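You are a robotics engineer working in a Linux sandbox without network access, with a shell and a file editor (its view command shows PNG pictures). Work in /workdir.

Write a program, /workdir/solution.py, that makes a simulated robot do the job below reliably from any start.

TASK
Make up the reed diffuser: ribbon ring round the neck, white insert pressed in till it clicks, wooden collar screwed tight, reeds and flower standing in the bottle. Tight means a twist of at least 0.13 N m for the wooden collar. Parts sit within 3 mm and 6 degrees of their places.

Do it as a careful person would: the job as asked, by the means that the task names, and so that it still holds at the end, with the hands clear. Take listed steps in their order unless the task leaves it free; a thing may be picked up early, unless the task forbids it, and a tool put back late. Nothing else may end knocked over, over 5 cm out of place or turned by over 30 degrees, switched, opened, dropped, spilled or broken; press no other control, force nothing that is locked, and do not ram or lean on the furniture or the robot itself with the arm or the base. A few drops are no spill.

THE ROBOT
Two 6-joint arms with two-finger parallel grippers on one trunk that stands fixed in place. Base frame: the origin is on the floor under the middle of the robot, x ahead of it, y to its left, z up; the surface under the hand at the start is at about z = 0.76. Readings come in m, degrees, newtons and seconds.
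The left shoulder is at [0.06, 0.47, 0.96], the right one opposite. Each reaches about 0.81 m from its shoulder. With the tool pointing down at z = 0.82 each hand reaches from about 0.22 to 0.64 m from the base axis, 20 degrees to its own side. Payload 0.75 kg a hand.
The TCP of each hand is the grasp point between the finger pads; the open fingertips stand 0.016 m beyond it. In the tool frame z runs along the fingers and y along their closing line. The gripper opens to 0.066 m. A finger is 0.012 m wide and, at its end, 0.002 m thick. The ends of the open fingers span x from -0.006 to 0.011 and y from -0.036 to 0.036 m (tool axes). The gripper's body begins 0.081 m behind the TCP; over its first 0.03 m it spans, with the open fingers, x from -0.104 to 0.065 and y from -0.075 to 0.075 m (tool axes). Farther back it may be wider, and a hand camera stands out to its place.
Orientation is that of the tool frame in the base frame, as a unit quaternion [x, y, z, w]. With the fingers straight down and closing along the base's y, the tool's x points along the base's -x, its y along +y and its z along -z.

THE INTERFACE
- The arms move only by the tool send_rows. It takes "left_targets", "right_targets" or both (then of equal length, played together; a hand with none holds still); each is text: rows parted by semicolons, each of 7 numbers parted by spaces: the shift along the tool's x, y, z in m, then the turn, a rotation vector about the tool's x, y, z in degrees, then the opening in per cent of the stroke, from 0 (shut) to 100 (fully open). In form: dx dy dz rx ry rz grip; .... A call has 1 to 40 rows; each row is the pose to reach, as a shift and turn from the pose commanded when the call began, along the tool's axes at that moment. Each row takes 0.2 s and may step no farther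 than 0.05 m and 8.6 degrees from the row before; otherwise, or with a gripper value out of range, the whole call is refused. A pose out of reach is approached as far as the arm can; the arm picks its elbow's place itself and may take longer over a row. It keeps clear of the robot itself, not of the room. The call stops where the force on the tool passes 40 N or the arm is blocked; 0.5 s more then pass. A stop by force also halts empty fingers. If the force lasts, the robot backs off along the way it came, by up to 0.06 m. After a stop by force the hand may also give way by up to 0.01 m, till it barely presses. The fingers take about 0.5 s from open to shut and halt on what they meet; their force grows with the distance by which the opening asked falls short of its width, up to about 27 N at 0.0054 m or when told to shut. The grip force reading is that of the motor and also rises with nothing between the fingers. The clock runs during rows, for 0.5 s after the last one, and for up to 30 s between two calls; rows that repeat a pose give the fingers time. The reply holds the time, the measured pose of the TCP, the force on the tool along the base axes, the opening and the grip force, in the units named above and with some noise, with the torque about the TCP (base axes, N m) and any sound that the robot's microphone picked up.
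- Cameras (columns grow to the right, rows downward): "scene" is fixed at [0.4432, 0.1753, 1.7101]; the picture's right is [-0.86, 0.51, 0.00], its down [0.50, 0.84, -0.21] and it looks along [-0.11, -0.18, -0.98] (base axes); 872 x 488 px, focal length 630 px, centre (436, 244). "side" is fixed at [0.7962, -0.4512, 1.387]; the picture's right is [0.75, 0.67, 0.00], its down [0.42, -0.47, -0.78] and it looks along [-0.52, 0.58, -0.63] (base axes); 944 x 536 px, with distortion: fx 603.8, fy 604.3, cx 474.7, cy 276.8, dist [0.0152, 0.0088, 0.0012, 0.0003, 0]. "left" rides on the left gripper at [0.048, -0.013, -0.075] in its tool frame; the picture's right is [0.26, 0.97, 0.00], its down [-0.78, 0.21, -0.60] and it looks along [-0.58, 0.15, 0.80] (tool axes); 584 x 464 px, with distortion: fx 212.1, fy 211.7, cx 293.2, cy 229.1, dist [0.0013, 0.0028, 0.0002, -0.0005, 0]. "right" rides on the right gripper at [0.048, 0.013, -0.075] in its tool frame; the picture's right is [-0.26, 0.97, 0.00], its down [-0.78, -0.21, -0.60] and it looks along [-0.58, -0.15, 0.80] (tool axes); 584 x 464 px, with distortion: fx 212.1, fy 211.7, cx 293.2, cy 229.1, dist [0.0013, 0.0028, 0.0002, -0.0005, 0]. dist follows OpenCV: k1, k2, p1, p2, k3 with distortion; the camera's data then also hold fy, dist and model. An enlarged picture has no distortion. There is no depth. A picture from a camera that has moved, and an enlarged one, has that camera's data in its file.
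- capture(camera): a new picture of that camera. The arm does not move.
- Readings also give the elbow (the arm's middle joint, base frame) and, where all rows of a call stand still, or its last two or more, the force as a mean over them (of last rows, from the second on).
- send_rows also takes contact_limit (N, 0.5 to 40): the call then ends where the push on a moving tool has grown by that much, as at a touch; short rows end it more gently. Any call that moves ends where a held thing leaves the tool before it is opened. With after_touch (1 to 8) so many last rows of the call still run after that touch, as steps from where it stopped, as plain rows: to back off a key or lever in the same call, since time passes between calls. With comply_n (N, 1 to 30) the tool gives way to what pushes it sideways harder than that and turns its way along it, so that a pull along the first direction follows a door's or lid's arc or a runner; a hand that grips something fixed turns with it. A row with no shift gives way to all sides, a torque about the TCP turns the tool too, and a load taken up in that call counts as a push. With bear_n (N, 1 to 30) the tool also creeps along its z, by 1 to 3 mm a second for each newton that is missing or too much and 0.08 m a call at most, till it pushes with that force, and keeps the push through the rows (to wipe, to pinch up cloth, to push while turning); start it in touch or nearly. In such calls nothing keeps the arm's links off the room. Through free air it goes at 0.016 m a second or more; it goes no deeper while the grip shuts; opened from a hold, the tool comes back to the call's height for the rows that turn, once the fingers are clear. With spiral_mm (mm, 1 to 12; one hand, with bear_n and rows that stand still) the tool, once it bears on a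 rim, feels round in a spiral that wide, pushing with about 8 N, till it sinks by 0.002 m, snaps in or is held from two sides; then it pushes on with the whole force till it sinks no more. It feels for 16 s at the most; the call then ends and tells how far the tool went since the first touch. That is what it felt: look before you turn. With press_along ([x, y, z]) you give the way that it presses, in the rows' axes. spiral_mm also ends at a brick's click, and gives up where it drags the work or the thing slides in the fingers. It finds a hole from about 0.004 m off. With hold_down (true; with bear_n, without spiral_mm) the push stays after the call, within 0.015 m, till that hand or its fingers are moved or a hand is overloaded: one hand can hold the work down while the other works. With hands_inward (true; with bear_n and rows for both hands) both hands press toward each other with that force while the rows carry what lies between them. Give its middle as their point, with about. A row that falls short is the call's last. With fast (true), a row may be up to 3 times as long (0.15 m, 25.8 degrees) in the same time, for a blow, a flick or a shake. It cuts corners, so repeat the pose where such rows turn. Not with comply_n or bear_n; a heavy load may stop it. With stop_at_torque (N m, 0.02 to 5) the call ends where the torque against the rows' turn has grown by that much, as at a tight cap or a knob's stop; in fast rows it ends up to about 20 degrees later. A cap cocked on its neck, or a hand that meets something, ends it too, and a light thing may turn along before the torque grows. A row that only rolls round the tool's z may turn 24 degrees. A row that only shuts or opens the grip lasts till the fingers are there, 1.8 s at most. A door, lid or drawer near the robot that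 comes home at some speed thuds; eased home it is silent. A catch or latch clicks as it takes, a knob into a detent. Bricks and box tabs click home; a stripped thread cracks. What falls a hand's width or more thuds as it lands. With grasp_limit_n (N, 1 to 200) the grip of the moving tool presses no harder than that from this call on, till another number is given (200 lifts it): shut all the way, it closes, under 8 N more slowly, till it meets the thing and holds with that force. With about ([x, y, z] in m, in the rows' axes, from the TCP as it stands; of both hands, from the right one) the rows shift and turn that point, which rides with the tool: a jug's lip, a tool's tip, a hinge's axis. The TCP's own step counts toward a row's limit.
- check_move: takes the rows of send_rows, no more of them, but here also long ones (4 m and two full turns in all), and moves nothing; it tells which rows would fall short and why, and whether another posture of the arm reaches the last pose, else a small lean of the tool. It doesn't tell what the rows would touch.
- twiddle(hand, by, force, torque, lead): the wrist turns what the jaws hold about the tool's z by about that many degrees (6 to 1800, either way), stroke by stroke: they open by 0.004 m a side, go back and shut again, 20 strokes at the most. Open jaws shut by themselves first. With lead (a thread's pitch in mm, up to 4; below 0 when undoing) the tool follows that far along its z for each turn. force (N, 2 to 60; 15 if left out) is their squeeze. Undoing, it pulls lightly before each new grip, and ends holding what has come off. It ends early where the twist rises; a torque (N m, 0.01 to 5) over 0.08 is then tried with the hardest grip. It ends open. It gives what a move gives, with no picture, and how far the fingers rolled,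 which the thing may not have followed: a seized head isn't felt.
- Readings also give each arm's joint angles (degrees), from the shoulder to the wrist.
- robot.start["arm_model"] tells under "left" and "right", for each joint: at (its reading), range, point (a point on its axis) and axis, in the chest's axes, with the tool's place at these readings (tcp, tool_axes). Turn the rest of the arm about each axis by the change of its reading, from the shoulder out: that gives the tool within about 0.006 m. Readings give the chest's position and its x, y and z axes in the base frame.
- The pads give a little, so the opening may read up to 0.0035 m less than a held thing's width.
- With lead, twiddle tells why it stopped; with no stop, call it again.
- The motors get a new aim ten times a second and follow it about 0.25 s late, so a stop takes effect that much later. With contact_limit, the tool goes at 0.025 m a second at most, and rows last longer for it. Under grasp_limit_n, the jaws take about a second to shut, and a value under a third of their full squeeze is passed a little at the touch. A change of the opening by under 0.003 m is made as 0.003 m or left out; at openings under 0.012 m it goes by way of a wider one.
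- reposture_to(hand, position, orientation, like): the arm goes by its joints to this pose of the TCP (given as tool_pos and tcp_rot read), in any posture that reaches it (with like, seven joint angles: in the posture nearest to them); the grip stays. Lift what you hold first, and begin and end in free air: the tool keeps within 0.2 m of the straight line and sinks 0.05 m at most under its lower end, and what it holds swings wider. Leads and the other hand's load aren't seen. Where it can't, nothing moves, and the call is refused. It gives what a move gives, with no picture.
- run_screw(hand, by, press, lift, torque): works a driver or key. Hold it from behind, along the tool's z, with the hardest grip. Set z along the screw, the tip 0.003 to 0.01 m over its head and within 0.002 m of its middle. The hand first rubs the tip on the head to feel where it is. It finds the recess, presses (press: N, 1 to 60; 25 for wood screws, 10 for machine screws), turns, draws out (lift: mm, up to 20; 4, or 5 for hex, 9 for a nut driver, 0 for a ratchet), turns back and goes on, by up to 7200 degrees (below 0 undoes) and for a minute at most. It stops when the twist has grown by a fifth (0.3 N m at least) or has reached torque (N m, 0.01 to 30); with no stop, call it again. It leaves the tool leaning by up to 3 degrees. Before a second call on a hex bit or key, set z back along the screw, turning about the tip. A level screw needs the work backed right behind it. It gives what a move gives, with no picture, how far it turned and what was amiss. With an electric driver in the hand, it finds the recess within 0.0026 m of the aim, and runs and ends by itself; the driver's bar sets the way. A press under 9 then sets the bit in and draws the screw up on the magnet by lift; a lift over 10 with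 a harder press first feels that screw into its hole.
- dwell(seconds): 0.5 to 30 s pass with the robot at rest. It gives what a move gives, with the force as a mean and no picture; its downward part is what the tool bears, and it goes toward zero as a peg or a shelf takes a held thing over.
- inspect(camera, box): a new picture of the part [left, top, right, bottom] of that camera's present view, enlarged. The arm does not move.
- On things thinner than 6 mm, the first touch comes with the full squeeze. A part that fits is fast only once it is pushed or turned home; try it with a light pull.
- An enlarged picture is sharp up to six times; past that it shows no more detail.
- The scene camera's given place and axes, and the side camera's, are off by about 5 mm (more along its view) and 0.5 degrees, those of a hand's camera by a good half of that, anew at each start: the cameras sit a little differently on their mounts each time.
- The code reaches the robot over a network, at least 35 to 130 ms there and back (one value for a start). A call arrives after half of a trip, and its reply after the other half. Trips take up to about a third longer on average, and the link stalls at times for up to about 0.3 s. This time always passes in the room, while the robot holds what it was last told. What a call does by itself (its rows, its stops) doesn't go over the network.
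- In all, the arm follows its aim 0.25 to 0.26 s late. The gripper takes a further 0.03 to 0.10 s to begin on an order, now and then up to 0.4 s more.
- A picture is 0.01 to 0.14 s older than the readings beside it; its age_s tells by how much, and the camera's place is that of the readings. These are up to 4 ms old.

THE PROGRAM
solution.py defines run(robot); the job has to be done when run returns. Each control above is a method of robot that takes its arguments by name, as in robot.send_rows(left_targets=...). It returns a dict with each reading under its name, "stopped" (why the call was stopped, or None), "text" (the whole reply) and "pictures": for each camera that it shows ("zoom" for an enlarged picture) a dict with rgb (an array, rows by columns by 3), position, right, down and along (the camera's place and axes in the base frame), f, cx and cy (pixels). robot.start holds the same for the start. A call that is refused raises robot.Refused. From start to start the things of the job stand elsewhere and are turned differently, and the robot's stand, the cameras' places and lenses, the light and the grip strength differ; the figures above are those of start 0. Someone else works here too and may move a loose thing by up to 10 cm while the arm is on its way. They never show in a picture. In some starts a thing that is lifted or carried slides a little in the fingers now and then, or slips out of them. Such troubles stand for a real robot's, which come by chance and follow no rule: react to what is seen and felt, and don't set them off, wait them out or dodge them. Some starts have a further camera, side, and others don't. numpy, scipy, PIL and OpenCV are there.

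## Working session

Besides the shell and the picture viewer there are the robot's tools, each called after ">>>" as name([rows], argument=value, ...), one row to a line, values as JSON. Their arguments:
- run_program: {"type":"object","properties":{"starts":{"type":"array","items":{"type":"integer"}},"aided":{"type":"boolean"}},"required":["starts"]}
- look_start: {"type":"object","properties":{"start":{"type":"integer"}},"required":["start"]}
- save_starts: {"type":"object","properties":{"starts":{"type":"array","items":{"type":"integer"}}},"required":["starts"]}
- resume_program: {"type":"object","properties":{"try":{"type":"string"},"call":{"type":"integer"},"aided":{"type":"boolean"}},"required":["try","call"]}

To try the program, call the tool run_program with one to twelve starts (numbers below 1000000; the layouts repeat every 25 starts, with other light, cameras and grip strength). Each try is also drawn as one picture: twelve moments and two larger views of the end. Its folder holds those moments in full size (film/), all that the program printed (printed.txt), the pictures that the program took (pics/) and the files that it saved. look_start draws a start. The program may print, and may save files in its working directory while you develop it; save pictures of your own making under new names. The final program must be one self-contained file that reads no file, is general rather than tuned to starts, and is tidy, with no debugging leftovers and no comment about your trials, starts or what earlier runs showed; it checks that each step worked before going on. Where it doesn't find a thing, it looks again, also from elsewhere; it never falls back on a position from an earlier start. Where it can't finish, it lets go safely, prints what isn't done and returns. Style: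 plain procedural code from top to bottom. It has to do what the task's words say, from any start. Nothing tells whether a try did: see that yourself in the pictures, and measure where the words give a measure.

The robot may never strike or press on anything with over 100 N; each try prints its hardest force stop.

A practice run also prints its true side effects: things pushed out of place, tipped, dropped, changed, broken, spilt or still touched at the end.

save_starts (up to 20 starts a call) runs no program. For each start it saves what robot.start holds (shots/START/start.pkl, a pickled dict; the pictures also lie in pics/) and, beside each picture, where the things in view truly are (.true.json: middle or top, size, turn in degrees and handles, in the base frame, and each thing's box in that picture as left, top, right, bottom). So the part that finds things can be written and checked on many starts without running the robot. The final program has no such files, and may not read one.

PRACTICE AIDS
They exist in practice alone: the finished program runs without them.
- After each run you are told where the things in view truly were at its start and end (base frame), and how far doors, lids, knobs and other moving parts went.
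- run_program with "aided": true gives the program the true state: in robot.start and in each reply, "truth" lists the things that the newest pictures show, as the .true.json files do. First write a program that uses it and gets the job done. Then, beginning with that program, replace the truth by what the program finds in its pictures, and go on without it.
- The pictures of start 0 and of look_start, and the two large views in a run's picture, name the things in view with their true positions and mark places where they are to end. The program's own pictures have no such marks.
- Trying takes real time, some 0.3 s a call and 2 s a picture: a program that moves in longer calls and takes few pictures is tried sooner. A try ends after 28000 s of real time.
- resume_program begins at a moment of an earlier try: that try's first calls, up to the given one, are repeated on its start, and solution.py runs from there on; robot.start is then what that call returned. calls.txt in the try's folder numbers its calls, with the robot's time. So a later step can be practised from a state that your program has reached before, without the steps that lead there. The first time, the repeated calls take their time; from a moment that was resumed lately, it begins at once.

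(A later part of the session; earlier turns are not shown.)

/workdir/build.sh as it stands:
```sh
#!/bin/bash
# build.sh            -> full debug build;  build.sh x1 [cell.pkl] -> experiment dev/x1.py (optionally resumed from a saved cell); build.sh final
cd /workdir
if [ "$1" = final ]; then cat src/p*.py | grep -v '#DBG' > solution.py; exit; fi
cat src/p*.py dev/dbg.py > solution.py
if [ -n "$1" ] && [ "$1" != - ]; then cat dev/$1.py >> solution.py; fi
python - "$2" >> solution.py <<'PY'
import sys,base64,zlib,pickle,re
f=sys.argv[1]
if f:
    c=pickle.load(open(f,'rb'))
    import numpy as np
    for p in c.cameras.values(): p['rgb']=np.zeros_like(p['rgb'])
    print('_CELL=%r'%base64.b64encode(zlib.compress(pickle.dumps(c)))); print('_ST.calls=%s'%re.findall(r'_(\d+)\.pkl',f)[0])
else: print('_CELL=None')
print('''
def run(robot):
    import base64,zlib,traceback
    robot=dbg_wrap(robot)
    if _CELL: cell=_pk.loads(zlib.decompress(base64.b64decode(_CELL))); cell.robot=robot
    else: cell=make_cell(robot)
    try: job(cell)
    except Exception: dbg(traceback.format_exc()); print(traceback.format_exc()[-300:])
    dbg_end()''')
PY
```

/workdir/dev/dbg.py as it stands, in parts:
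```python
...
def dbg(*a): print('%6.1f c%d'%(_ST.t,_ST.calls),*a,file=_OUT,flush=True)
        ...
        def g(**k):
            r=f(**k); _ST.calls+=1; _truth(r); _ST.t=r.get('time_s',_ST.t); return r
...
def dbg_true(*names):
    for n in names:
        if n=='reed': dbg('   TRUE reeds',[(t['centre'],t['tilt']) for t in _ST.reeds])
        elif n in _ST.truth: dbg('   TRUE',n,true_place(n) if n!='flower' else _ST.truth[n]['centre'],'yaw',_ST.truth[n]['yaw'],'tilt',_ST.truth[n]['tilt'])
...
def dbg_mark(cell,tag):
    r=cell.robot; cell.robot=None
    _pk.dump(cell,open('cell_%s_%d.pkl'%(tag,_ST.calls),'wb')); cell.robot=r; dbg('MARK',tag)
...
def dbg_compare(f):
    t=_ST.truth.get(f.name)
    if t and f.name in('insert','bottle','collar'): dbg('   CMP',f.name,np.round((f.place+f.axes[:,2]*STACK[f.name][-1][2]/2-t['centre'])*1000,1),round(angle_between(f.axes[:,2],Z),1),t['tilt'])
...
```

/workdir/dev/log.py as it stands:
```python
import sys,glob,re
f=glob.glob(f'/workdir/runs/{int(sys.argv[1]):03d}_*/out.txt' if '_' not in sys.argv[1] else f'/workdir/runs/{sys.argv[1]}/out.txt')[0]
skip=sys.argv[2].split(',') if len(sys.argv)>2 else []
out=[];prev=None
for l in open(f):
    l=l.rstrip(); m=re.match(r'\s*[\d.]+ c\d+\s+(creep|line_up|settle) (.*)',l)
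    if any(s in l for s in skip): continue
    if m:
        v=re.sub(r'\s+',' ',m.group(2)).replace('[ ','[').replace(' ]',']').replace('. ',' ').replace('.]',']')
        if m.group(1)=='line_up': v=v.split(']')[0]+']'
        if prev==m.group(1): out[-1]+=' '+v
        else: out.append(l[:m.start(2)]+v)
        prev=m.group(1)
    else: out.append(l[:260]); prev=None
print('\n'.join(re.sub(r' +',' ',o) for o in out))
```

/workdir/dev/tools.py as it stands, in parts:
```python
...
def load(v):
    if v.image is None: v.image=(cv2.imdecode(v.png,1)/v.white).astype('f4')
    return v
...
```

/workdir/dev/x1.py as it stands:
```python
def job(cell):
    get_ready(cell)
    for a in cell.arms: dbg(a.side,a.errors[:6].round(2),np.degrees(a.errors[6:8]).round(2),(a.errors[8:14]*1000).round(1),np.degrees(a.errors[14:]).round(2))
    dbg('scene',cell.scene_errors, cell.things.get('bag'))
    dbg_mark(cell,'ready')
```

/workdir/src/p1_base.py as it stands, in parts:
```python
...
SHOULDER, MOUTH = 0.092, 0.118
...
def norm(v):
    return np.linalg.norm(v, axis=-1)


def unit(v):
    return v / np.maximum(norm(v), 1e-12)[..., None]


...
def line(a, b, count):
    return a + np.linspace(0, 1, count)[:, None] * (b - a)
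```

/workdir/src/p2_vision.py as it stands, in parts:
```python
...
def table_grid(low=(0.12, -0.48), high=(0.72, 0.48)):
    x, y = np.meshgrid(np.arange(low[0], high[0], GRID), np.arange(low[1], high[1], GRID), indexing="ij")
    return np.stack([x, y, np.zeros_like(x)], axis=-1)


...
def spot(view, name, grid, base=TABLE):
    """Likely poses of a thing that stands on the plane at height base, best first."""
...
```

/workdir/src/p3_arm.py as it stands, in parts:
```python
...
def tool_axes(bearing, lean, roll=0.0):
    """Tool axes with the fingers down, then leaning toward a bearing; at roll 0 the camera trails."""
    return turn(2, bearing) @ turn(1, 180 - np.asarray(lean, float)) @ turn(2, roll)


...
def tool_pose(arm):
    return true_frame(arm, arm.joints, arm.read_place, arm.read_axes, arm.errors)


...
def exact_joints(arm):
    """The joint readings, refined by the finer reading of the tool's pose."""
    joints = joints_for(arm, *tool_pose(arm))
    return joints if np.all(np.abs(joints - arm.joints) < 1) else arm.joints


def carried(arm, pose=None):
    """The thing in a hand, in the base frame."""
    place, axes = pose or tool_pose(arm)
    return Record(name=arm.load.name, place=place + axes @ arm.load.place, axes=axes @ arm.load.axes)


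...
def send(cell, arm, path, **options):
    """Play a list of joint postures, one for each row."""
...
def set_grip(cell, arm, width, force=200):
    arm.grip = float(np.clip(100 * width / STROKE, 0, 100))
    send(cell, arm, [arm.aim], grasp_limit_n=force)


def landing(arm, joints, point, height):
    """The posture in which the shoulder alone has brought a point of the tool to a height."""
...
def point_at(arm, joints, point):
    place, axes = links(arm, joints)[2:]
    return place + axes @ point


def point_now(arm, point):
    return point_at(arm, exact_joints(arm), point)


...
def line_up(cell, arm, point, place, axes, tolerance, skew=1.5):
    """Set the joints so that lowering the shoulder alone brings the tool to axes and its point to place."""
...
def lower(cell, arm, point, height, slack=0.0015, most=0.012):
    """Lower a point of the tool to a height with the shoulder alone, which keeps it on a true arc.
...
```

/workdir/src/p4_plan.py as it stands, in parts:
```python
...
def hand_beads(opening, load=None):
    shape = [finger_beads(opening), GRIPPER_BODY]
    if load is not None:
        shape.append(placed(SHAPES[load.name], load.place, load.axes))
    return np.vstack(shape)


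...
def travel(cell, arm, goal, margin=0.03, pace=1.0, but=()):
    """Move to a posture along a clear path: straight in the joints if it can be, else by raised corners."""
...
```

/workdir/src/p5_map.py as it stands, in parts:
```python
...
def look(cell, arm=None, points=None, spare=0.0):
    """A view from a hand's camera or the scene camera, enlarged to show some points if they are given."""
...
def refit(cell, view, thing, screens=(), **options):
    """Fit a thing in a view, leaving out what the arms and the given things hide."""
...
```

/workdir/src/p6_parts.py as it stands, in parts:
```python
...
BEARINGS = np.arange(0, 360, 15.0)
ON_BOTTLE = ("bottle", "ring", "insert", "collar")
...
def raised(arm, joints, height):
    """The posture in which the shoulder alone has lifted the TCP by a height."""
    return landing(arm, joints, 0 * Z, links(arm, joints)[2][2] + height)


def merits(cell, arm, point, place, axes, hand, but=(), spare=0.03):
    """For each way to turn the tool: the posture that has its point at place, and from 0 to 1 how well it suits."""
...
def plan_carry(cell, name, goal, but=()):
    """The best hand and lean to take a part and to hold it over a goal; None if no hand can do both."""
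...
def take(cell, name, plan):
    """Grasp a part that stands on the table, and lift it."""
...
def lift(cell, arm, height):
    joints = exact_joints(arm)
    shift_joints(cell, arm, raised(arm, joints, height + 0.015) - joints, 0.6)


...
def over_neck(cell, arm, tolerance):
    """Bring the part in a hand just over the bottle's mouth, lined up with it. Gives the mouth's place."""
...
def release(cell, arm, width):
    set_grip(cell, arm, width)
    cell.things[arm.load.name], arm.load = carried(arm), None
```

```bash
cd /workdir; cat dev/x6.py; cat dev/x5.py; grep -n "TEXT\| J " runs/026_start0/out.txt | cut -c1-220 | head -30
```

```text
def roll(cell,arm,deg,step=20,**o):
    n=int(abs(deg)/step+0.99)
    text=';'.join(f'0 0 0 0 0 {a:.2f} {arm.grip:.1f}' for a in np.linspace(0,deg,n+1)[1:])
    r=cell.robot.send_rows(**{arm.side+'_targets':text},**o)
    note_reply(cell,arm,r,True); return r
def job(cell):
    arm=cell.arms[0]; _ST.joints=True
    release(cell,arm,0.055); look(cell,arm,cell.things['collar'].place,0.04); dbg_true('collar','bottle')
    lift(cell,arm,0.03); _ST.joints=False
    b=cell.things['bottle'].place; place=b+(0.109+0.016)*Z; point=0.006*Z
    axes=tool_axes(BEARINGS,0); J,m=merits(cell,arm,point,place,axes,hand_beads(0.055),('bottle','ring','collar'))
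    dbg(np.c_[J[:,5],m].round(2).tolist())
    k=np.argmin(np.abs(J[:,5]*arm.mirror[5]+110)); travel(cell,arm,raised(arm,J[k],0.035),but=('collar',))
    view=look(cell,arm,place,0.04); c=refit(cell,view,cell.things['collar'],reach=0.003,lean=5); dbg(c.match,c.place,c.axes[:,2]); dbg_true('collar')
    line_up(cell,arm,point,c.place+0.016*Z,axes[k],0.0007); lower(cell,arm,point,c.place[2]+0.016)
    _ST.joints=True
    set_grip(cell,arm,0); look(cell,arm,place,0.04); dbg_true('collar','bottle'); dbg_mark(cell,'grip')
    for k in range(3):
        roll(cell,arm,80,bear_n=5,stop_at_torque=0.2); look(cell,arm,place,0.04); dbg_true('collar','bottle','ring')
    dbg_mark(cell,'turned')
def job(cell):
    cell.things['ring'].axes=turn(2,-45)
    goal=cell.things['bottle'].place+MOUTH*Z
    plan=plan_carry(cell,'collar',goal,('bottle','ring')); arm=plan.arm
    dbg('plan',arm.side,plan.joints,plan.score,plan.axes[:,2]); dbg_true('collar')
    take(cell,'collar',plan);    dbg_mark(cell,'held')
    measure_load(cell,arm); dbg_true('collar'); dbg(carried(arm).place)
    mouth=over_neck(cell,arm,0.0005); dbg_true('collar','bottle'); dbg(carried(arm).place,mouth)
    dbg_mark(cell,'over'); _ST.joints=True
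    dbg(lower(cell,arm,arm.load.place,mouth[2]-0.012)); dbg(carried(arm).place,mouth)
    look(cell,arm,mouth,0.04); dbg_true('collar','bottle'); dbg(carried(arm).place,mouth)
    dbg_mark(cell,'on')
1: 189.3 c144       J l aim [  44.    42.4   58.3    2.7   79.2 -135.8] lag [ 0.    0.39  0.1   0.02 -0.1  -0.25] p [443.4  82.1 881. ] F [-0.9  0.4  2. ] T [-0.08 -0.12  0.  ] o 0.0518
2: 191.9 c145       J l aim [ 44.1  43.   58.4   2.7  79.3 103.3] lag [ 0.01  0.01 -0.08 -0.09 -0.01  0.06] p [442.5  82.1 879.3] F [ 2.3 -2.2  2.1] T [ 0.11  0.14 -0.01] o 0.0518
3: 193.4 c146       J l aim [ 44.1  43.   58.4   2.7  79.3 103.3] lag [-0.04  0.09 -0.14  0.11  0.15  0.13] p [442.1  82.2 878.9] F [ 4.4 -4.7  4.8] T [ 0.25  0.21 -0.04] o 0.0378
7: 197.3 c148       J l aim [ 44.2  42.7  59.6   2.5  76.4 -15.5] lag [-0.06  0.05 -0.04  0.06 -0.07 -0.01] p [446.   78.4 875.6] F [-7.4  6.8 16.4] T [-0.07 -0.32  0.09] o 0.0378
10: 200.2 c150       J l aim [  44.    42.7   59.7    3.    75.4 -135.1] lag [ 0.05  0.09 -0.1   0.02  0.13  0.05] p [447.2  76.  875.2] F [-2.7  1.9 14.4] T [-0.42 -0.24  0.12] o 0.0374
13: 201.3 c152       J l aim [  44.    42.7   59.7    3.    75.4 -135.1] lag [ 0.02  0.1  -0.16 -0.22  0.44 -0.84] p [447.5  77.4 875.3] F [-1.   1.9 15.2] T [-0.48 -0.18  0.05] o 0.0522
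14: 203.9 c153       J l aim [ 43.3  43.4  59.9   2.5  76.1 101.9] lag [ 0.03  0.06 -0.18  0.03  0.16  0.06] p [450.4  85.1 867.9] F [ 3.8 -0.3 13.8] T [ 0.1   0.36 -0.17] o 0.0529
15: 204.9 c154       J l aim [ 43.3  43.4  59.9   2.5  76.1 101.9] lag [0.85 0.75 0.3  0.06 0.04 1.62] p [442.6  81.5 859. ] F [0.1 1.4 2.4] T [0.02 0.03 0.02] o 0.0
19: 208.0 c156       J l aim [ 43.8  45.3  62.1   2.9  70.9 -15.1] lag [-0.01  0.02 -0.04  0.1  -0.08  0.05] p [448.9  77.7 838.7] F [ 2.7 -1.3 16.4] T [-0.11  0.48  0.11] o 0.0
22: 210.7 c158       J l aim [  44.4   48.7   63.8    3.    67.1 -135.1] lag [-0.02 -0.07  0.12 -0.01 -0.12  0.04] p [441.6  76.7 798. ] F [ 1.5 -2.2  7.5] T [0.01 0.44 0.16] o 0.0
25: 211.8 c160       J l aim [  44.4   48.7   63.8    3.    67.1 -135.1] lag [-0.15  0.23  0.61 -0.18 -0.39 -1.2 ] p [441.   79.8 792.8] F [ 3.3 -2.5  4.4] T [0.08 0.25 0.03] o 0.0522
26: 214.4 c161       J l aim [ 44.6  49.3  64.    3.   67.4 102.9] lag [ 0.02  0.04 -0.09  0.02  0.05  0.03] p [437.3  77.6 791.3] F [-3.7  3.9  2.4] T [-0.01 -0.05 -0.05] o 0.0522
27: 215.6 c162       J l aim [ 44.6  49.3  64.    3.   67.4 102.9] lag [ 0.08 -0.05  0.29 -0.25 -0.21  0.71] p [436.8  78.5 790.3] F [-6.9  6.6  2.3] T [-0.15 -0.12  0.03] o 0.0
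31: 218.3 c164       J l aim [ 45.6  50.9  64.1   3.2  64.1 -15.8] lag [ 0.01  0.02  0.03  0.08 -0.06  0.1 ] p [433.7  66.2 775.3] F [-3.2  1.  14.6] T [0.09 0.04 0.03] o 0.0
34: 221.0 c166       J l aim [  46.2   50.8   64.3    3.5   64.8 -136.1] lag [-0.06  0.01  0.07 -0.01 -0.06 -0.04] p [427.2  64.8 775.2] F [-4.6 -1.4 11.1] T [0.04 0.21 0.03] o 0.0
37: 222.3 c168       J l aim [  46.2   50.8   64.3    3.5   64.8 -136.1] lag [ 0.3   0.1  -0.25  0.19 -0.96 -0.6 ] p [427.3  58.7 776. ] F [ 1.6 -8.3  9.4] T [ 0.34  0.07 -0.07] o 0.0511
38: 224.3 c169       J l aim [ 42.7  50.6  64.6   2.5  65.9 -12.6] lag [ 0.07  0.01  0.03 -0.1  -0.06  0.11] p [449.3  93.  775.7] F [ 2.  -1.7 -0.7] T [ 0.19  0.13 -0.05] o 0.0522
39: 224.3 c169    TEXT left stops so far: 1, the hardest at 40 N | stopped in row 7 (left hand): the force on the tool passed its limit at 40 N (the readings are from after the stop); the commanded pose is now the measur
40: 225.3 c170       J l aim [ 42.7  50.6  64.6   2.5  65.9 -12.6] lag [ 0.04  0.07 -0.01 -0.25 -0.16 -0.01] p [450.1  93.3 775.4] F [ 5.1 -4.8 -0.2] T [0.08 0.19 0.02] o 0.0
41: 225.3 c170    TEXT left stops so far: 1, the hardest at 40 N
45: 228.0 c172       J l aim [  42.8   50.7   64.5    2.4   63.9 -132.4] lag [-0.06  0.02  0.02  0.12  0.03  0.02] p [454.2  88.1 775.3] F [-0.4  0.3 14.6] T [ 0.24  0.15 -0.04] o 0.0
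46: 228.0 c172    TEXT left stops so far: 1, the hardest at 40 N
49: 229.5 c174       J l aim [  42.9   50.8   64.3    2.5   64.  -175.1] lag [ 0.04 -0.01  0.08 -0.01 -0.05  0.1 ] p [453.3  86.5 775.2] F [-1.3  0.6 13.4] T [0.13 0.21 0.05] o 0.0
50: 229.5 c174    TEXT left left hand out of reach, approached as far as the arm can: row 4 (row 4: joint 6 at its end (1 is at the shoulder); short by 0.0 m and 5.0 degrees) | stops so far: 1, the hardest at 40 N
```

```bash
cd /workdir && cat > dev/x20.py <<'E'
def push(cell,arm):
    r=cell.last; F=np.array(r[arm.side+'_wrist_force']); T=np.array(r[arm.side+'_wrist_torque'])
    d=arm.read_place-arm.shoulder; ax=unit(np.cross(d,Z))
    return (np.cross(d,F)+T)@ax/norm(d[:2])
def bear(cell,arm,point,xy,force):
    for k in range(25):
        q=exact_joints(arm); here=point_at(arm,q,point)
        goal=landing(arm,np.r_[xy[:5],q[5]],point,here[2]-np.clip(0.0004*(force-push(cell,arm)),0.001,0.004))
        cell.last=send(cell,arm,list(line(arm.aim,arm.aim+0.7*(goal-q),3)[1:]))
        if push(cell,arm)>force: break
    dbg('bear',k,round(push(cell,arm),1),point_now(arm,point)*1000)
def roll(cell,arm,deg,step=15):
    n=int(abs(deg)/step+0.99)
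    cell.last=r=send(cell,arm,list(line(arm.aim,arm.aim+np.eye(6)[5]*deg*arm.mirror[5],n+1)[1:]))
    look(cell,arm,cell.things['bottle'].place+0.1*Z,0.05); T=_ST.truth
    dbg('roll',round(arm.aim[5]),'lag %.2f'%(exact_joints(arm)-arm.aim)[5],'Tz',r[arm.side+'_wrist_torque'][2],'P %.1f'%push(cell,arm),'z %.1f'%(1000*tool_pose(arm)[0][2]),'col',T['collar']['centre'],T['collar']['yaw'],'bot',T['bottle']['centre'][:2],T['bottle']['yaw'],T['bottle']['tilt'],'rel',(T['bottle']['yaw']-T['collar']['yaw'])%360)
def job(cell):
    left,right=cell.arms
    b=cell.things['bottle'].place
    plan=plan_carry(cell,'collar',b+MOUTH*Z,ON_BOTTLE); arm=plan.arm
    take(cell,'collar',plan)
    mouth=over_neck(cell,arm,0.0007); dbg_true('collar','bottle')
    dbg(lower(cell,arm,arm.load.place,mouth[2]-0.012,most=0.006)); dbg(carried(arm).place,mouth)
    look(cell,arm,mouth,0.04); dbg_true('collar','bottle')
    release(cell,arm,0.055); lift(cell,arm,0.03); dbg_mark(cell,'on')
    place=b+(0.109+0.016)*Z; point=0.006*Z
    axes=tool_axes(BEARINGS,0); J,m=merits(cell,arm,point,place,axes,hand_beads(0.055),ON_BOTTLE)
    dbg(np.c_[J[:,5],m].round(2).tolist())
    k=np.argmin(np.abs(J[:,5]*arm.mirror[5]+155)); travel(cell,arm,raised(arm,J[k],0.035),but=('collar',))
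    view=look(cell,arm,place,0.04); c=refit(cell,view,cell.things['collar'],reach=0.003,lean=5); dbg_compare(c); dbg_true('collar')
    line_up(cell,arm,point,c.place+0.016*Z,axes[k],0.0008); lower(cell,arm,point,c.place[2]+0.016)
    set_grip(cell,arm,0); dbg_mark(cell,'grip')
    cell.last=send(cell,arm,[arm.aim]); q0=exact_joints(arm)
    roll(cell,arm,1); roll(cell,arm,30); roll(cell,arm,30)
    bear(cell,arm,point,q0,10)
    for k in range(6): roll(cell,arm,40)
    dbg_mark(cell,'turned')
E
./build.sh x20 runs/044_start0/cell_off_462.pkl
```

```text
(no output)
```

>>> resume_program(try="044_start0", call=462, aided=true)

```text
start 0: the program ran to its end; ended at 827 s after 119 calls; force stops 0; side effects: rd collar is still touched; picture: runs/045_start0/film.png
truly, at the start (base frame, m): diffuser bottle middle [0.439, 0.083, 0.819], turned -46.0 degrees; ribbon ring middle [0.516, -0.139, 0.764], turned -17.0 degrees; reed middle [0.389, -0.047, 0.859], turned -90.0 degrees; reed middle [0.389, -0.123, 0.859], turned -90.0 degrees; reed middle [0.441, -0.047, 0.859], turned -90.0 degrees; wood flower middle [0.302, -0.114, 0.765], turned 39.0 degrees; neck insert middle [0.497, 0.21, 0.766], turned -7.0 degrees; wooden collar middle [0.338, 0.009, 0.772], turned 29.0 degrees; reed block middle [0.415, -0.085, 0.777], turned -90.0 degrees; 25 dollar hang tag middle [0.338, 0.287, 0.76], turned 177.0 degrees; 35 dollar hang tag middle [0.395, 0.287, 0.76], turned 180.0 degrees; 50 dollar hang tag middle [0.452, 0.287, 0.76], turned -177.0 degrees; fern gift bow middle [0.703, 0.191, 0.986], turned -88.0 degrees; fern gift bag front handle middle [0.721, 0.195, 1.003], turned -88.0 degrees; fern gift bag back handle middle [0.767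, 0.2, 1.009], turned -90.0 degrees; bottle cap middle [0.744, 0.234, 0.914], turned -83.0 degrees
truly, at the end (base frame, m): diffuser bottle middle [0.482, 0.119, 0.785], turned -51.0 degrees; ribbon ring middle [0.447, 0.091, 0.783], turned -51.0 degrees; reed middle [0.389, -0.047, 0.859], turned -90.0 degrees; reed middle [0.389, -0.123, 0.859], turned -90.0 degrees; reed middle [0.441, -0.047, 0.859], turned -90.0 degrees; wood flower middle [0.302, -0.114, 0.765], turned 39.0 degrees; neck insert middle [0.439, 0.084, 0.785], turned -51.0 degrees; wooden collar middle [0.434, 0.08, 0.785], turned -51.0 degrees; reed block middle [0.415, -0.085, 0.777], turned -90.0 degrees; 50 dollar hang tag middle [0.452, 0.287, 0.76], turned -177.0 degrees; 35 dollar hang tag middle [0.395, 0.287, 0.76], turned 180.0 degrees; 25 dollar hang tag middle [0.338, 0.287, 0.76], turned 177.0 degrees; packed bath pouf middle [0.696, 0.217, 0.815], turned -86.0 degrees; fern gift bag middle [0.736, 0.201, 0.861]; body mist bottle middle [0.75, 0.159, 0.855], turned -85.0 degrees; shower gel bottle middle [0.744, 0.234, 0.837], turned -83.0 degrees
```

```bash
cd /workdir && python dev/log.py 45 | cut -c1-240
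```

```text
 703.7 c463 travel left 10 4 [60. 38. 76. -6. 54. 50.] [0.061 0.029]
 707.8 c465 line_up [0.3 0.6 -0] [0.1 0.3 -0]
 713.1 c471 at grasp [ 0.5163 -0.757 -0.116 ] [0.3391 0.0084 0.776 ]
 714.6 c472 opening 0.0367
 716.2 c473 travel left 2 3 [44. 28. 71. 3. 66. -1.] [0.03 0.045]
 718.8 c476 bottle 0.65
 718.8 c476 CMP bottle [ 1. -1.5 0.8] 0.4 0
 718.8 c477 load 0.91 [ 0.3 -0.9 -0.7] [-1.1 1.2]
 718.8 c477 CMP collar [ 2.1 -2.1 -0.3] 1.7 3
 718.8 c477 line_up [-1.4 0.7 -0] [-1.4 0.2 -0] [-1.1 2 -0] [-0.6 0.2 -0]
 727.2 c486 bottle 0.67
 727.2 c486 CMP bottle [ 1.1 -1.7 0.6] 0.3 0
 727.2 c487 load 0.91 [-0.1 0.2 -0.3] [-0.7 1.1]
 727.2 c487 CMP collar [ 1.9 -2.2 -0.8] 1.3 2
 727.2 c487 line_up [0.8 -0.5 -0] [-2.5 1 -0] [-0.1 -0.5 -0]
 733.0 c493 bottle 0.67
 733.0 c493 CMP bottle [ 1.5 -1.7 0.3] 0.2 0
 733.0 c494 load 0.9 [-0.1 0.1 0.1] [-0. 0.2]
 733.0 c494 CMP collar [ 2.6 -2. -0.3] 0.2 1
 733.0 c494 line_up [1.6 -1.1 -0] [-0.9 0.1 -0] [-0 0.1 -0]
 736.1 c496 TRUE collar [0.438 0.083 0.885] yaw 0.0 tilt 2
 736.1 c496 TRUE bottle [0.438 0.083 0.76 ] yaw -46.0 tilt 0
 747.6 c510 True
 747.6 c510 [0.4397 0.0816 0.8675] [0.4395 0.0815 0.8783]
 747.6 c511 TRUE collar [0.438 0.083 0.869] yaw 0.0 tilt 0
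 747.6 c511 TRUE bottle [0.438 0.083 0.76 ] yaw -46.0 tilt 0
 750.1 c513 MARK on
 750.1 c513 [[43.62, 1.0], [58.62, 1.0], [73.62, 1.0], [88.62, 1.0], [103.62, 1.0], [118.62, 1.0], [133.62, 1.0], [148.62, 1.0], [163.62, 1.0], [-181.38, -5.69], [-166.38, 0.6], [-151.38, 1.0], [-136.38, 1.0], [-121.38, 1.0], [-106.38, 1.0]
 750.1 c513 travel left 0 2 [ 44. 39. 57. 3. 81. 149.] [0.033 0.032]
 754.9 c515 CMP collar [ 0.7 1.4 -18.7] 14.6 0
 754.9 c515 TRUE collar [0.437 0.084 0.869] yaw 0.0 tilt 0
 754.9 c515 line_up [-2.9 5.2 -0] [-6 5.7 -0] [-2.1 1.8 -0] [13 6.8 -0] [-18.9 -10.3 -0] [16 12.3 -0] [-13.7 -10.7 -0] [24 15.4 -0] [-20.4 -15.3 -0] [4 1.8 -0] [-7.2 -4.8 -0] [10.5 9.5 -0] [-11.5 -10.2 -0] [14.6 10.1 -0] [-15.4 -12.5 -0] [1
 790.1 c537 MARK grip
 791.7 c540 roll 148 lag -0.02 Tz 0.01 P -0.8 z 873.1 col [0.427, 0.09, 0.785] -58.0 bot [0.479, 0.122] -58.0 89 rel 0.0
 792.8 c542 roll 118 lag 0.11 Tz 0.03 P 1.7 z 872.8 col [0.427, 0.09, 0.785] -58.0 bot [0.479, 0.122] -58.0 89 rel 0.0
 794.1 c544 roll 88 lag -0.17 Tz -0.03 P 2.6 z 872.9 col [0.427, 0.09, 0.785] -58.0 bot [0.479, 0.122] -58.0 89 rel 0.0
 819.1 c569 bear 24 3.8 [424.8016 98.0316 810.3484]
 820.4 c571 roll 48 lag 0.07 Tz 0.01 P 3.0 z 816.0 col [0.429, 0.087, 0.785] -54.0 bot [0.479, 0.123] -54.0 90 rel 0.0
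 821.7 c573 roll 8 lag 0.17 Tz 0.0 P 4.9 z 815.6 col [0.429, 0.086, 0.785] -54.0 bot [0.479, 0.123] -54.0 90 rel 0.0
 823.0 c575 roll -32 lag 0.26 Tz -0.03 P 3.2 z 813.8 col [0.43, 0.085, 0.785] -54.0 bot [0.48, 0.121] -54.0 89 rel 0.0
 824.3 c577 roll -72 lag 0.19 Tz 0.0 P -2.1 z 812.5 col [0.43, 0.085, 0.785] -54.0 bot [0.48, 0.121] -54.0 89 rel 0.0
 825.6 c579 roll -112 lag 0.08 Tz 0.01 P 0.3 z 812.6 col [0.432, 0.083, 0.785] -53.0 bot [0.481, 0.12] -53.0 89 rel 0.0
 826.9 c581 roll -152 lag 0.20 Tz 0.0 P 2.7 z 812.2 col [0.434, 0.08, 0.785] -51.0 bot [0.482, 0.119] -51.0 89 rel 0.0
 826.9 c581 MARK turned
```

```bash
cd /workdir && cat dev/show.py && python dev/show.py 45 | tail -20; grep line_up runs/045_start0/out.txt | sed -n 12,20p
```

```text
exec(open('/workdir/dev/tools.py').read())
V=views(sys.argv[1])
if len(sys.argv)==2:
    print(' '.join(f"{v.k}:{v.cam[0]}{int(v.focal[0])}@{v.call}"+''.join(f"[{f.name[:3]}{f.match:.2f}]" for f in lastfits(v)) for v in V)); sys.exit()
n=int(sys.argv[3]) if len(sys.argv)>3 else 3; w=int(sys.argv[4]) if len(sys.argv)>4 else 584
ims=[label(draw(load(V[i]),lastfits(V[i]) if len(sys.argv)<6 else []),f'{V[i].k} {V[i].cam} c{V[i].call} '+' '.join(f'{f.name} {f.match:.2f}' for f in lastfits(V[i]))) for i in eval('np.r_['+sys.argv[2]+']')]
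sheet(ims,'v/a.png',n,w,w*464//584)
0:l640@465[col1.00] 1:l569@468[col0.98] 2:l503@475[bot0.77] 3:l638@476[bot0.65] 4:l708@477[col0.91] 5:l644@486[bot0.67] 6:l719@487[col0.91] 7:l553@493[bot0.67] 8:l719@494[col0.90] 9:l585@511 10:l688@515[col0.39] 11:l453@540 12:l455@542 13:l466@544 14:l303@571 15:l332@573 16:l341@575 17:l322@577 18:l280@579 19:l212@581
 736.1 c496    line_up [-0.   0.1 -0. ] [ 0.1 -0.1 -0.2]
 754.9 c515    line_up [-2.9  5.2 -0. ] [-1.3 -1.4  0.5]
 756.9 c516    line_up [-6.   5.7 -0. ] [ 1.   0.7 -1.1]
 758.4 c517    line_up [-2.1  1.8 -0. ] [ 0.3 -0.   0. ]
 759.6 c518    line_up [13.   6.8 -0. ] [-0.4 -1.3  1.1]
 761.4 c519    line_up [-18.9 -10.3  -0. ] [ 0.5  1.2 -1.9]
 763.0 c520    line_up [16.  12.3 -0. ] [ 0.4 -0.7  1.8]
 764.8 c521    line_up [-13.7 -10.7  -0. ] [-0.4  0.6 -1.4]
 766.6 c522    line_up [24.  15.4 -0. ] [ 0.3 -1.2  2.4]
```

```bash
cd /workdir && python dev/show.py 45 "7,8,9,10,11,14" 3 460
```

```text
(no output)
```

View /workdir/v/a.png

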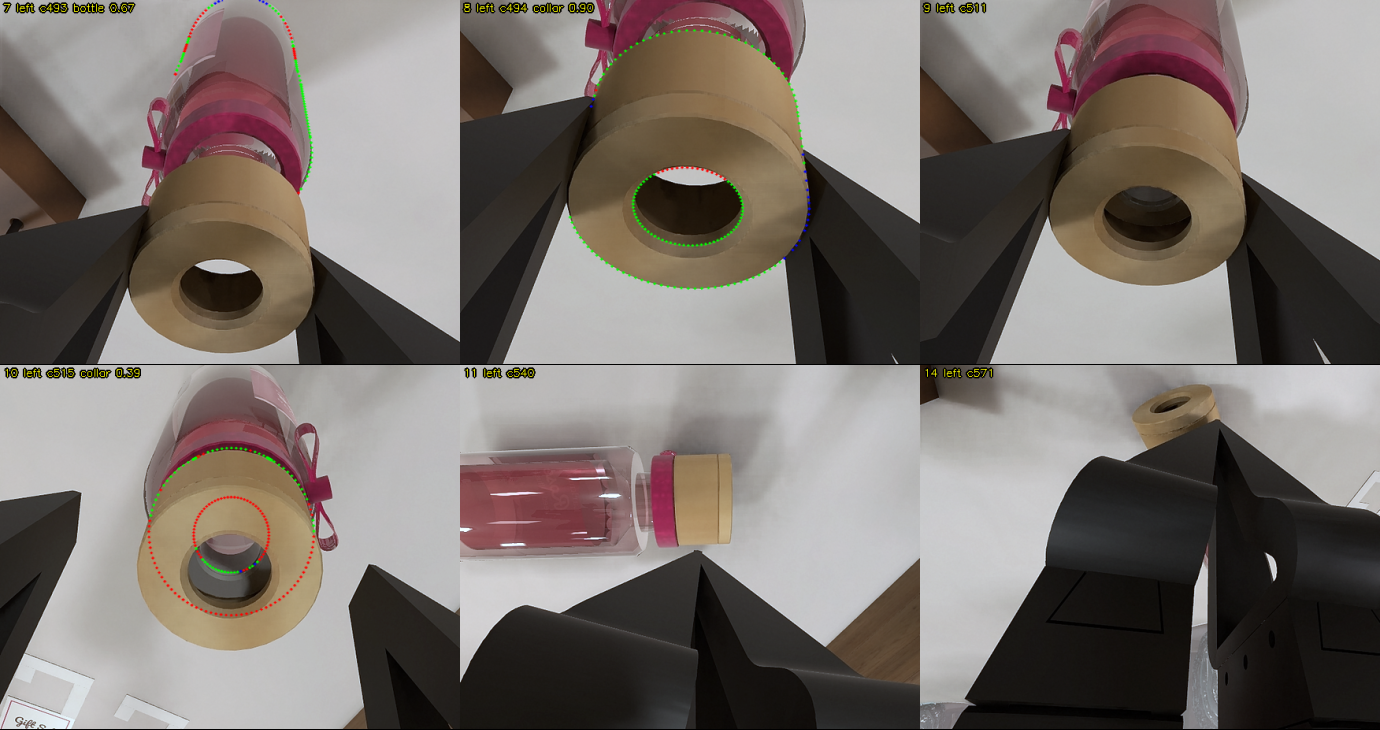

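```bash
cd /workdir && grep -n "^51[4-9]\|^52[0-1]" runs/045_start0/calls.txt | cut -c1-700; ls runs/045_start0/film
```

```text
514:514 754.9 s send_rows
515:515 755.0 s inspect
516:516 756.9 s send_rows
517:517 758.4 s send_rows
518:518 759.6 s send_rows
519:519 761.4 s send_rows
520:520 763.0 s send_rows
521:521 764.8 s send_rows
00_661s.png
01_661s.png
02_697s.png
03_697s.png
04_733s.png
05_733s.png
06_773s.png
07_773s.png
08_814s.png
09_814s.png
10_827s.png
11_827s.png
```

```bash
cd /workdir && python - <<'E'
s=open('dev/x20.py').read()
head=s[:s.index('def job')]
open('dev/h_screw.py','w').write(head)
open('dev/x21.py','w').write(head+'''def job(cell):
    arm=cell.arms[0]; b=cell.things['bottle'].place
    place=b+(0.109+0.016)*Z; point=0.006*Z
    axes=tool_axes(BEARINGS,0); J,m=merits(cell,arm,point,place,axes,hand_beads(0.055),ON_BOTTLE)
    _ST.joints=True
    k=np.argmin(np.abs(J[:,5]*arm.mirror[5]+155)); travel(cell,arm,raised(arm,J[k],0.035),but=('collar',))
    view=look(cell,arm,place,0.05); g=spot(view,'collar',table_grid(b[:2]-0.06,b[:2]+0.06),b[2]+0.109)[0]; dbg(g.place,cell.things['collar'].place)
    c=refit(cell,view,g,reach=0.003,lean=2); dbg(c.match); dbg_compare(c); dbg_true('collar')
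    line_up(cell,arm,point,c.place+0.016*Z,axes[k],0.0008); lower(cell,arm,point,c.place[2]+0.016)
    set_grip(cell,arm,0); dbg_mark(cell,'grip'); _ST.joints=False
    cell.last=send(cell,arm,[arm.aim]); q0=exact_joints(arm)
    roll(cell,arm,1); roll(cell,arm,30); roll(cell,arm,30)
    bear(cell,arm,point,q0,10)
    for k in range(6): roll(cell,arm,40)
    dbg_mark(cell,'turned')
''')
E
./build.sh x21 runs/045_start0/cell_on_513.pkl
```

```text
(no output)
```

>>> resume_program(try="045_start0", call=513, aided=true)

```text
start 0: the program ran to its end; ended at 782 s after 36 calls; force stops 0; side effects: rd collar is still touched; picture: runs/046_start0/film.png
truly, at the start (base frame, m): diffuser bottle middle [0.439, 0.083, 0.819], turned -46.0 degrees; ribbon ring middle [0.516, -0.139, 0.764], turned -17.0 degrees; reed middle [0.389, -0.047, 0.859], turned -90.0 degrees; reed middle [0.389, -0.123, 0.859], turned -90.0 degrees; reed middle [0.441, -0.047, 0.859], turned -90.0 degrees; wood flower middle [0.302, -0.114, 0.765], turned 39.0 degrees; neck insert middle [0.497, 0.21, 0.766], turned -7.0 degrees; wooden collar middle [0.338, 0.009, 0.772], turned 29.0 degrees; reed block middle [0.415, -0.085, 0.777], turned -90.0 degrees; 25 dollar hang tag middle [0.338, 0.287, 0.76], turned 177.0 degrees; 35 dollar hang tag middle [0.395, 0.287, 0.76], turned 180.0 degrees; 50 dollar hang tag middle [0.452, 0.287, 0.76], turned -177.0 degrees; fern gift bow middle [0.703, 0.191, 0.986], turned -88.0 degrees; fern gift bag front handle middle [0.721, 0.195, 1.003], turned -88.0 degrees; fern gift bag back handle middle [0.767, 0.2, 1.009], turned -90.0 degrees; bottle cap middle [0.744, 0.234, 0.914], turned -83.0 degrees
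truly, at the end (base frame, m): diffuser bottle middle [0.436, 0.085, 0.819], turned -70.0 degrees; ribbon ring middle [0.434, 0.083, 0.857], turned -62.0 degrees; reed middle [0.389, -0.047, 0.859], turned -90.0 degrees; reed middle [0.389, -0.123, 0.859], turned -90.0 degrees; reed middle [0.441, -0.047, 0.859], turned -90.0 degrees; wood flower middle [0.302, -0.114, 0.765], turned 39.0 degrees; neck insert middle [0.437, 0.084, 0.874], turned -55.0 degrees; wooden collar middle [0.437, 0.084, 0.879], turned 59.0 degrees; reed block middle [0.415, -0.085, 0.777], turned -90.0 degrees; 50 dollar hang tag middle [0.452, 0.287, 0.76], turned -177.0 degrees; 35 dollar hang tag middle [0.395, 0.287, 0.76], turned 180.0 degrees; 25 dollar hang tag middle [0.338, 0.287, 0.76], turned 177.0 degrees; packed bath pouf middle [0.696, 0.217, 0.815], turned -86.0 degrees; fern gift bow middle [0.703, 0.191, 0.986], turned -88.0 degrees; fern gift bag middle [0.736, 0.201, 0.861]; body mist bottle middle [0.75, 0.159, 0.855], turned -85.0 degrees
```

```bash
cd /workdir && python dev/log.py 46 | cut -c1-200
```

```text
 0.0 c513 travel left 0 2 [ 44. 39. 58. 3. 81. 149.] [0.033 0.032]
 754.9 c514 J l aim [ 44.15 38.51 57.56 3.35 81.01 148.69] lag [-0.08 1.05 0.01 0.07 -0.01 -0.39] p [441.7 79.9 915.9] F [-7.9 8.4 -1.9] T [-0.05 -0.11 -0.01] o 0.0547
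 754.9 c515 [0.4379 0.0843 0.869 ] [0.437 0.0843 0.8514]
 754.9 c515 0.9739583333333334
 754.9 c515 CMP collar [ 2.3 0.9 -0.9] 1.2 0
 754.9 c515 TRUE collar [0.437 0.083 0.869] yaw 0.0 tilt 0
 754.9 c515 line_up [-0.9 1.9 -0]
 756.4 c516 J l aim [ 44.15 38.51 57.56 3.22 81.4 148.69] lag [-0.1 1.25 -0.28 0.1 -0.09 -0.05] p [442. 80.3 915.5] F [-3.5 4.2 -0.6] T [-0.09 -0.22 0.02] o 0.0547
 756.4 c516 line_up [-0.7 1.6 -0]
 757.6 c517 J l aim [ 44.15 38.51 57.56 3.11 81.67 148.69] lag [-0.08 1.21 -0.19 0.02 -0.04 -0.09] p [441.4 81.7 915.4] F [-4.9 4. -0.6] T [-0.06 -0.19 0. ] o 0.0547
 757.6 c517 line_up [-0 0.1 -0]
 758.8 c518 J l aim [ 44.15 40.56 57.56 3.11 81.67 148.69] lag [-0.09 0.77 -0.22 0.08 0. -0.07] p [440.2 82.6 900.3] F [-1.6 1.7 2.3] T [ 0.15 0.16 -0.03] o 0.0547
 759.6 c519 J l aim [ 44.15 41.01 57.56 3.11 81.67 148.69] lag [-0.09 1.18 -0.4 0.09 0.35 -0.07] p [439.1 83.5 893.1] F [-10. 9.4 -1.4] T [-0.13 -0.15 0.04] o 0.0547
 760.4 c520 J l aim [ 44.15 41.23 57.56 3.11 81.67 148.69] lag [-0.04 1.06 -0.53 -0.04 0.28 0.07] p [439.6 83. 892.8] F [-2.6 2.1 1.1] T [ 0.12 0.14 -0.02] o 0.0547
 761.2 c521 J l aim [ 44.15 41.43 57.56 3.11 81.67 148.69] lag [-0.08 0.84 -0.4 0.03 -0.19 -0.06] p [440.4 82.3 892.3] F [ 2.1 -1.4 3.1] T [0.18 0.17 0.02] o 0.0547
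 762.0 c522 J l aim [ 44.15 41.6 57.56 3.11 81.67 148.69] lag [-0.09 1.16 -0.35 0.04 0.33 -0.08] p [438.7 84.2 887.5] F [-9.2 9.2 -1.6] T [-0.14 -0.12 0.05] o 0.0547
 763.0 c523 J l aim [ 44.15 41.6 57.56 3.11 81.67 148.69] lag [-0.11 1.16 -0.36 0.15 0.32 -0.12] p [438.6 84. 887.5] F [-9.6 9.4 0.8] T [-0.06 -0.24 0.01] o 0.0367
 763.0 c523 MARK grip
 764.6 c526 roll 148 lag 0.11 Tz 0.01 P -2.2 z 887.5 col [0.438, 0.084, 0.881] -1.0 bot [0.438, 0.084] -46.0 0 rel 315.0
 765.7 c528 roll 118 lag 0.31 Tz 0.03 P 0.6 z 887.4 col [0.439, 0.085, 0.881] -31.0 bot [0.438, 0.085] -55.0 1 rel 336.0
 767.0 c530 roll 88 lag 0.24 Tz 0.02 P 4.0 z 887.4 col [0.439, 0.085, 0.881] -61.0 bot [0.438, 0.085] -66.0 1 rel 355.0
 774.0 c537 bear 6 12.7 [439.2311 84.7009 880.7031]
 775.2 c539 roll 48 lag 0.48 Tz 0.05 P 7.6 z 886.5 col [0.436, 0.085, 0.88] -101.0 bot [0.436, 0.085] -66.0 0 rel 35.0
 776.5 c541 roll 8 lag 0.12 Tz 0.0 P 7.5 z 885.8 col [0.436, 0.085, 0.88] -141.0 bot [0.436, 0.085] -68.0 0 rel 73.0
 777.8 c543 roll -32 lag 0.24 Tz 0.01 P 13.6 z 885.3 col [0.435, 0.085, 0.879] 179.0 bot [0.435, 0.085] -69.0 0 rel 112.0
 779.2 c545 roll -72 lag 0.47 Tz 0.01 P 11.6 z 885.0 col [0.436, 0.085, 0.879] 139.0 bot [0.436, 0.085] -70.0 1 rel 151.0
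 780.6 c547 roll -112 lag 0.49 Tz 0.06 P 10.2 z 884.9 col [0.437, 0.084, 0.879] 99.0 bot [0.436, 0.085] -70.0 1 rel 191.0
 781.9 c549 roll -152 lag 0.46 Tz 0.04 P 10.9 z 884.5 col [0.437, 0.084, 0.879] 59.0 bot [0.436, 0.085] -70.0 1 rel 231.0
 781.9 c549 MARK turned
```

```bash
cd /workdir && (cat dev/h_screw.py; cat <<'E'
def job(cell):
    arm=cell.arms[0]; point=0.006*Z; _ST.joints=True
    q=exact_joints(arm); aim=q-np.array([0,0.9,-0.3,0,0,0])
    send(cell,arm,list(line(arm.aim,aim,4)[1:])); set_grip(cell,arm,0.047)
    send(cell,arm,list(line(arm.aim,np.r_[arm.aim[:5],100],13)[1:])); set_grip(cell,arm,0); _ST.joints=False
    cell.last=send(cell,arm,[arm.aim]); q0=exact_joints(arm); dbg_mark(cell,'grip')
    for F in (10,18,26,33):
        bear(cell,arm,point,q0,F)
        for k in range(5): roll(cell,arm,8,2)
    dbg_mark(cell,'turned')
E
) > dev/x22.py; ./build.sh x22 runs/046_start0/cell_turned_549.pkl
```

```text
(no output)
```

>>> resume_program(try="046_start0", call=549, aided=true)

```text
start 0: the program ran to its end; ended at 849 s after 74 calls; force stops 0; side effects: rd ring is still touched; rd collar is still touched; picture: runs/047_start0/film.png
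truly, at the start (base frame, m): diffuser bottle middle [0.439, 0.083, 0.819], turned -46.0 degrees; ribbon ring middle [0.516, -0.139, 0.764], turned -17.0 degrees; reed middle [0.389, -0.047, 0.859], turned -90.0 degrees; reed middle [0.389, -0.123, 0.859], turned -90.0 degrees; reed middle [0.441, -0.047, 0.859], turned -90.0 degrees; wood flower middle [0.302, -0.114, 0.765], turned 39.0 degrees; neck insert middle [0.497, 0.21, 0.766], turned -7.0 degrees; wooden collar middle [0.338, 0.009, 0.772], turned 29.0 degrees; reed block middle [0.415, -0.085, 0.777], turned -90.0 degrees; 25 dollar hang tag middle [0.338, 0.287, 0.76], turned 177.0 degrees; 35 dollar hang tag middle [0.395, 0.287, 0.76], turned 180.0 degrees; 50 dollar hang tag middle [0.452, 0.287, 0.76], turned -177.0 degrees; fern gift bow middle [0.703, 0.191, 0.986], turned -88.0 degrees; fern gift bag front handle middle [0.721, 0.195, 1.003], turned -88.0 degrees; fern gift bag back handle middle [0.767, 0.2, 1.009], turned -90.0 degrees; bottle cap middle [0.744, 0.234, 0.914], turned -83.0 degrees
truly, at the end (base frame, m): diffuser bottle middle [0.432, 0.076, 0.819], turned -171.0 degrees; ribbon ring middle [0.433, 0.079, 0.857], turned -171.0 degrees; reed middle [0.389, -0.047, 0.859], turned -90.0 degrees; reed middle [0.389, -0.123, 0.859], turned -90.0 degrees; reed middle [0.441, -0.047, 0.859], turned -90.0 degrees; wood flower middle [0.302, -0.114, 0.765], turned 39.0 degrees; neck insert middle [0.432, 0.076, 0.874], turned -155.0 degrees; wooden collar middle [0.432, 0.076, 0.878], turned -88.0 degrees; reed block middle [0.415, -0.085, 0.777], turned -90.0 degrees; 50 dollar hang tag middle [0.452, 0.287, 0.76], turned -177.0 degrees; 35 dollar hang tag middle [0.395, 0.287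, 0.76], turned 180.0 degrees; 25 dollar hang tag middle [0.338, 0.287, 0.76], turned 177.0 degrees; packed bath pouf middle [0.696, 0.217, 0.815], turned -86.0 degrees; fern gift bow middle [0.703, 0.191, 0.986], turned -88.0 degrees; fern gift bag middle [0.736, 0.201, 0.861]; body mist bottle middle [0.75, 0.159, 0.855], turned -85.0 degrees
```

```bash
cd /workdir && python dev/log.py 47 | cut -c1-200
```

```text
 783.2 c550 J l aim [ 44.33 42.25 57.39 2.92 82.16 -151.85] lag [-0.05 1.03 -0.52 0.23 0.4 -0.34] p [436.4 83.6 884.5] F [-4.4 4.1 4.5] T [ 0.02 0.23 -0.03] o 0.0367
 784.2 c551 J l aim [ 44.33 42.25 57.39 2.92 82.16 -151.85] lag [-0.02 0.9 -0.25 0.12 -0.1 0.03] p [437. 83.1 884.3] F [ 1.7 -0.7 2.6] T [0.08 0.2 0. ] o 0.0468
 787.2 c552 J l aim [ 44.33 42.25 57.39 2.92 82.16 100. ] lag [-0.1 1.37 -0.54 0.19 0.17 -0.31] p [437.1 83.6 881.3] F [-1.7 0.4 0.8] T [ 0.03 -0.03 -0.01] o 0.0468
 788.7 c553 J l aim [ 44.33 42.25 57.39 2.92 82.16 100. ] lag [-0.12 1.42 -0.6 0.19 0.19 -0.27] p [437.3 83.6 881.1] F [-4.6 4.8 -0.1] T [-0.22 -0.1 0.04] o 0.0378
 789.5 c554 MARK grip
 795.5 c560 bear 5 14.3 [437.6894 83.3344 874.8722]
 796.8 c562 roll 92 lag 0.37 Tz 0.07 P 7.5 z 880.9 col [0.437, 0.084, 0.879] 52.0 bot [0.436, 0.085] -70.0 1 rel 238.0
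 798.3 c564 roll 84 lag 0.62 Tz 0.05 P 7.3 z 880.9 col [0.437, 0.084, 0.879] 44.0 bot [0.436, 0.085] -71.0 1 rel 245.0
 799.9 c566 roll 76 lag 0.27 Tz 0.05 P 7.2 z 880.8 col [0.437, 0.084, 0.879] 36.0 bot [0.436, 0.085] -71.0 1 rel 253.0
 801.4 c568 roll 68 lag 0.42 Tz 0.11 P 6.1 z 880.7 col [0.437, 0.085, 0.879] 28.0 bot [0.437, 0.085] -72.0 1 rel 260.0
 802.9 c570 roll 60 lag 0.32 Tz 0.07 P 6.4 z 880.6 col [0.437, 0.085, 0.879] 20.0 bot [0.437, 0.085] -73.0 1 rel 267.0
 813.9 c581 bear 10 19.1 [437.3022 83.603 870.4015]
 815.3 c583 roll 52 lag 1.01 Tz 0.12 P 16.4 z 876.6 col [0.438, 0.085, 0.878] 16.0 bot [0.438, 0.085] -78.0 0 rel 266.0
 816.8 c585 roll 44 lag 0.59 Tz 0.11 P 15.1 z 875.5 col [0.437, 0.085, 0.878] 12.0 bot [0.437, 0.085] -83.0 0 rel 265.0
 818.3 c587 roll 36 lag 1.53 Tz 0.17 P 17.4 z 875.5 col [0.437, 0.085, 0.878] 5.0 bot [0.437, 0.085] -86.0 0 rel 269.0
 819.8 c589 roll 28 lag 1.20 Tz 0.15 P 19.8 z 875.4 col [0.436, 0.085, 0.878] -4.0 bot [0.436, 0.085] -92.0 0 rel 272.0
 821.4 c591 roll 20 lag 1.25 Tz 0.18 P 18.7 z 875.5 col [0.437, 0.086, 0.878] -11.0 bot [0.437, 0.086] -98.0 0 rel 273.0
 827.4 c597 bear 5 26.9 [437.8681 85.2302 869.3603]
 829.1 c599 roll 12 lag 1.77 Tz 0.24 P 18.4 z 875.8 col [0.439, 0.085, 0.878] -18.0 bot [0.438, 0.085] -104.0 0 rel 274.0
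 830.6 c601 roll 4 lag 1.73 Tz 0.23 P 19.5 z 875.9 col [0.44, 0.085, 0.878] -25.0 bot [0.44, 0.085] -112.0 0 rel 273.0
 832.1 c603 roll -4 lag 1.90 Tz 0.24 P 21.4 z 875.9 col [0.441, 0.086, 0.878] -33.0 bot [0.441, 0.086] -119.0 0 rel 274.0
 833.6 c605 roll -12 lag 1.55 Tz 0.19 P 25.0 z 876.2 col [0.443, 0.087, 0.878] -41.0 bot [0.442, 0.087] -127.0 1 rel 274.0
 835.1 c607 roll -20 lag 1.69 Tz 0.21 P 24.5 z 876.4 col [0.444, 0.088, 0.878] -49.0 bot [0.443, 0.088] -135.0 1 rel 274.0
 841.2 c613 bear 5 34.6 [442.3561 89.3659 869.5629]
 842.6 c615 roll -28 lag 1.51 Tz 0.18 P 31.9 z 876.2 col [0.44, 0.085, 0.878] -57.0 bot [0.44, 0.085] -142.0 0 rel 275.0
 844.1 c617 roll -36 lag 2.13 Tz 0.22 P 34.7 z 876.0 col [0.438, 0.082, 0.878] -64.0 bot [0.438, 0.082] -149.0 0 rel 275.0
 845.6 c619 roll -44 lag 1.70 Tz 0.21 P 27.7 z 876.1 col [0.437, 0.08, 0.878] -72.0 bot [0.437, 0.08] -156.0 0 rel 276.0
 847.2 c621 roll -52 lag 1.50 Tz 0.21 P 25.2 z 876.3 col [0.434, 0.077, 0.878] -81.0 bot [0.434, 0.077] -164.0 0 rel 277.0
 848.7 c623 roll -60 lag 2.19 Tz 0.29 P 28.8 z 876.2 col [0.432, 0.076, 0.878] -88.0 bot [0.432, 0.076] -171.0 0 rel 277.0
 848.7 c623 MARK turned
```

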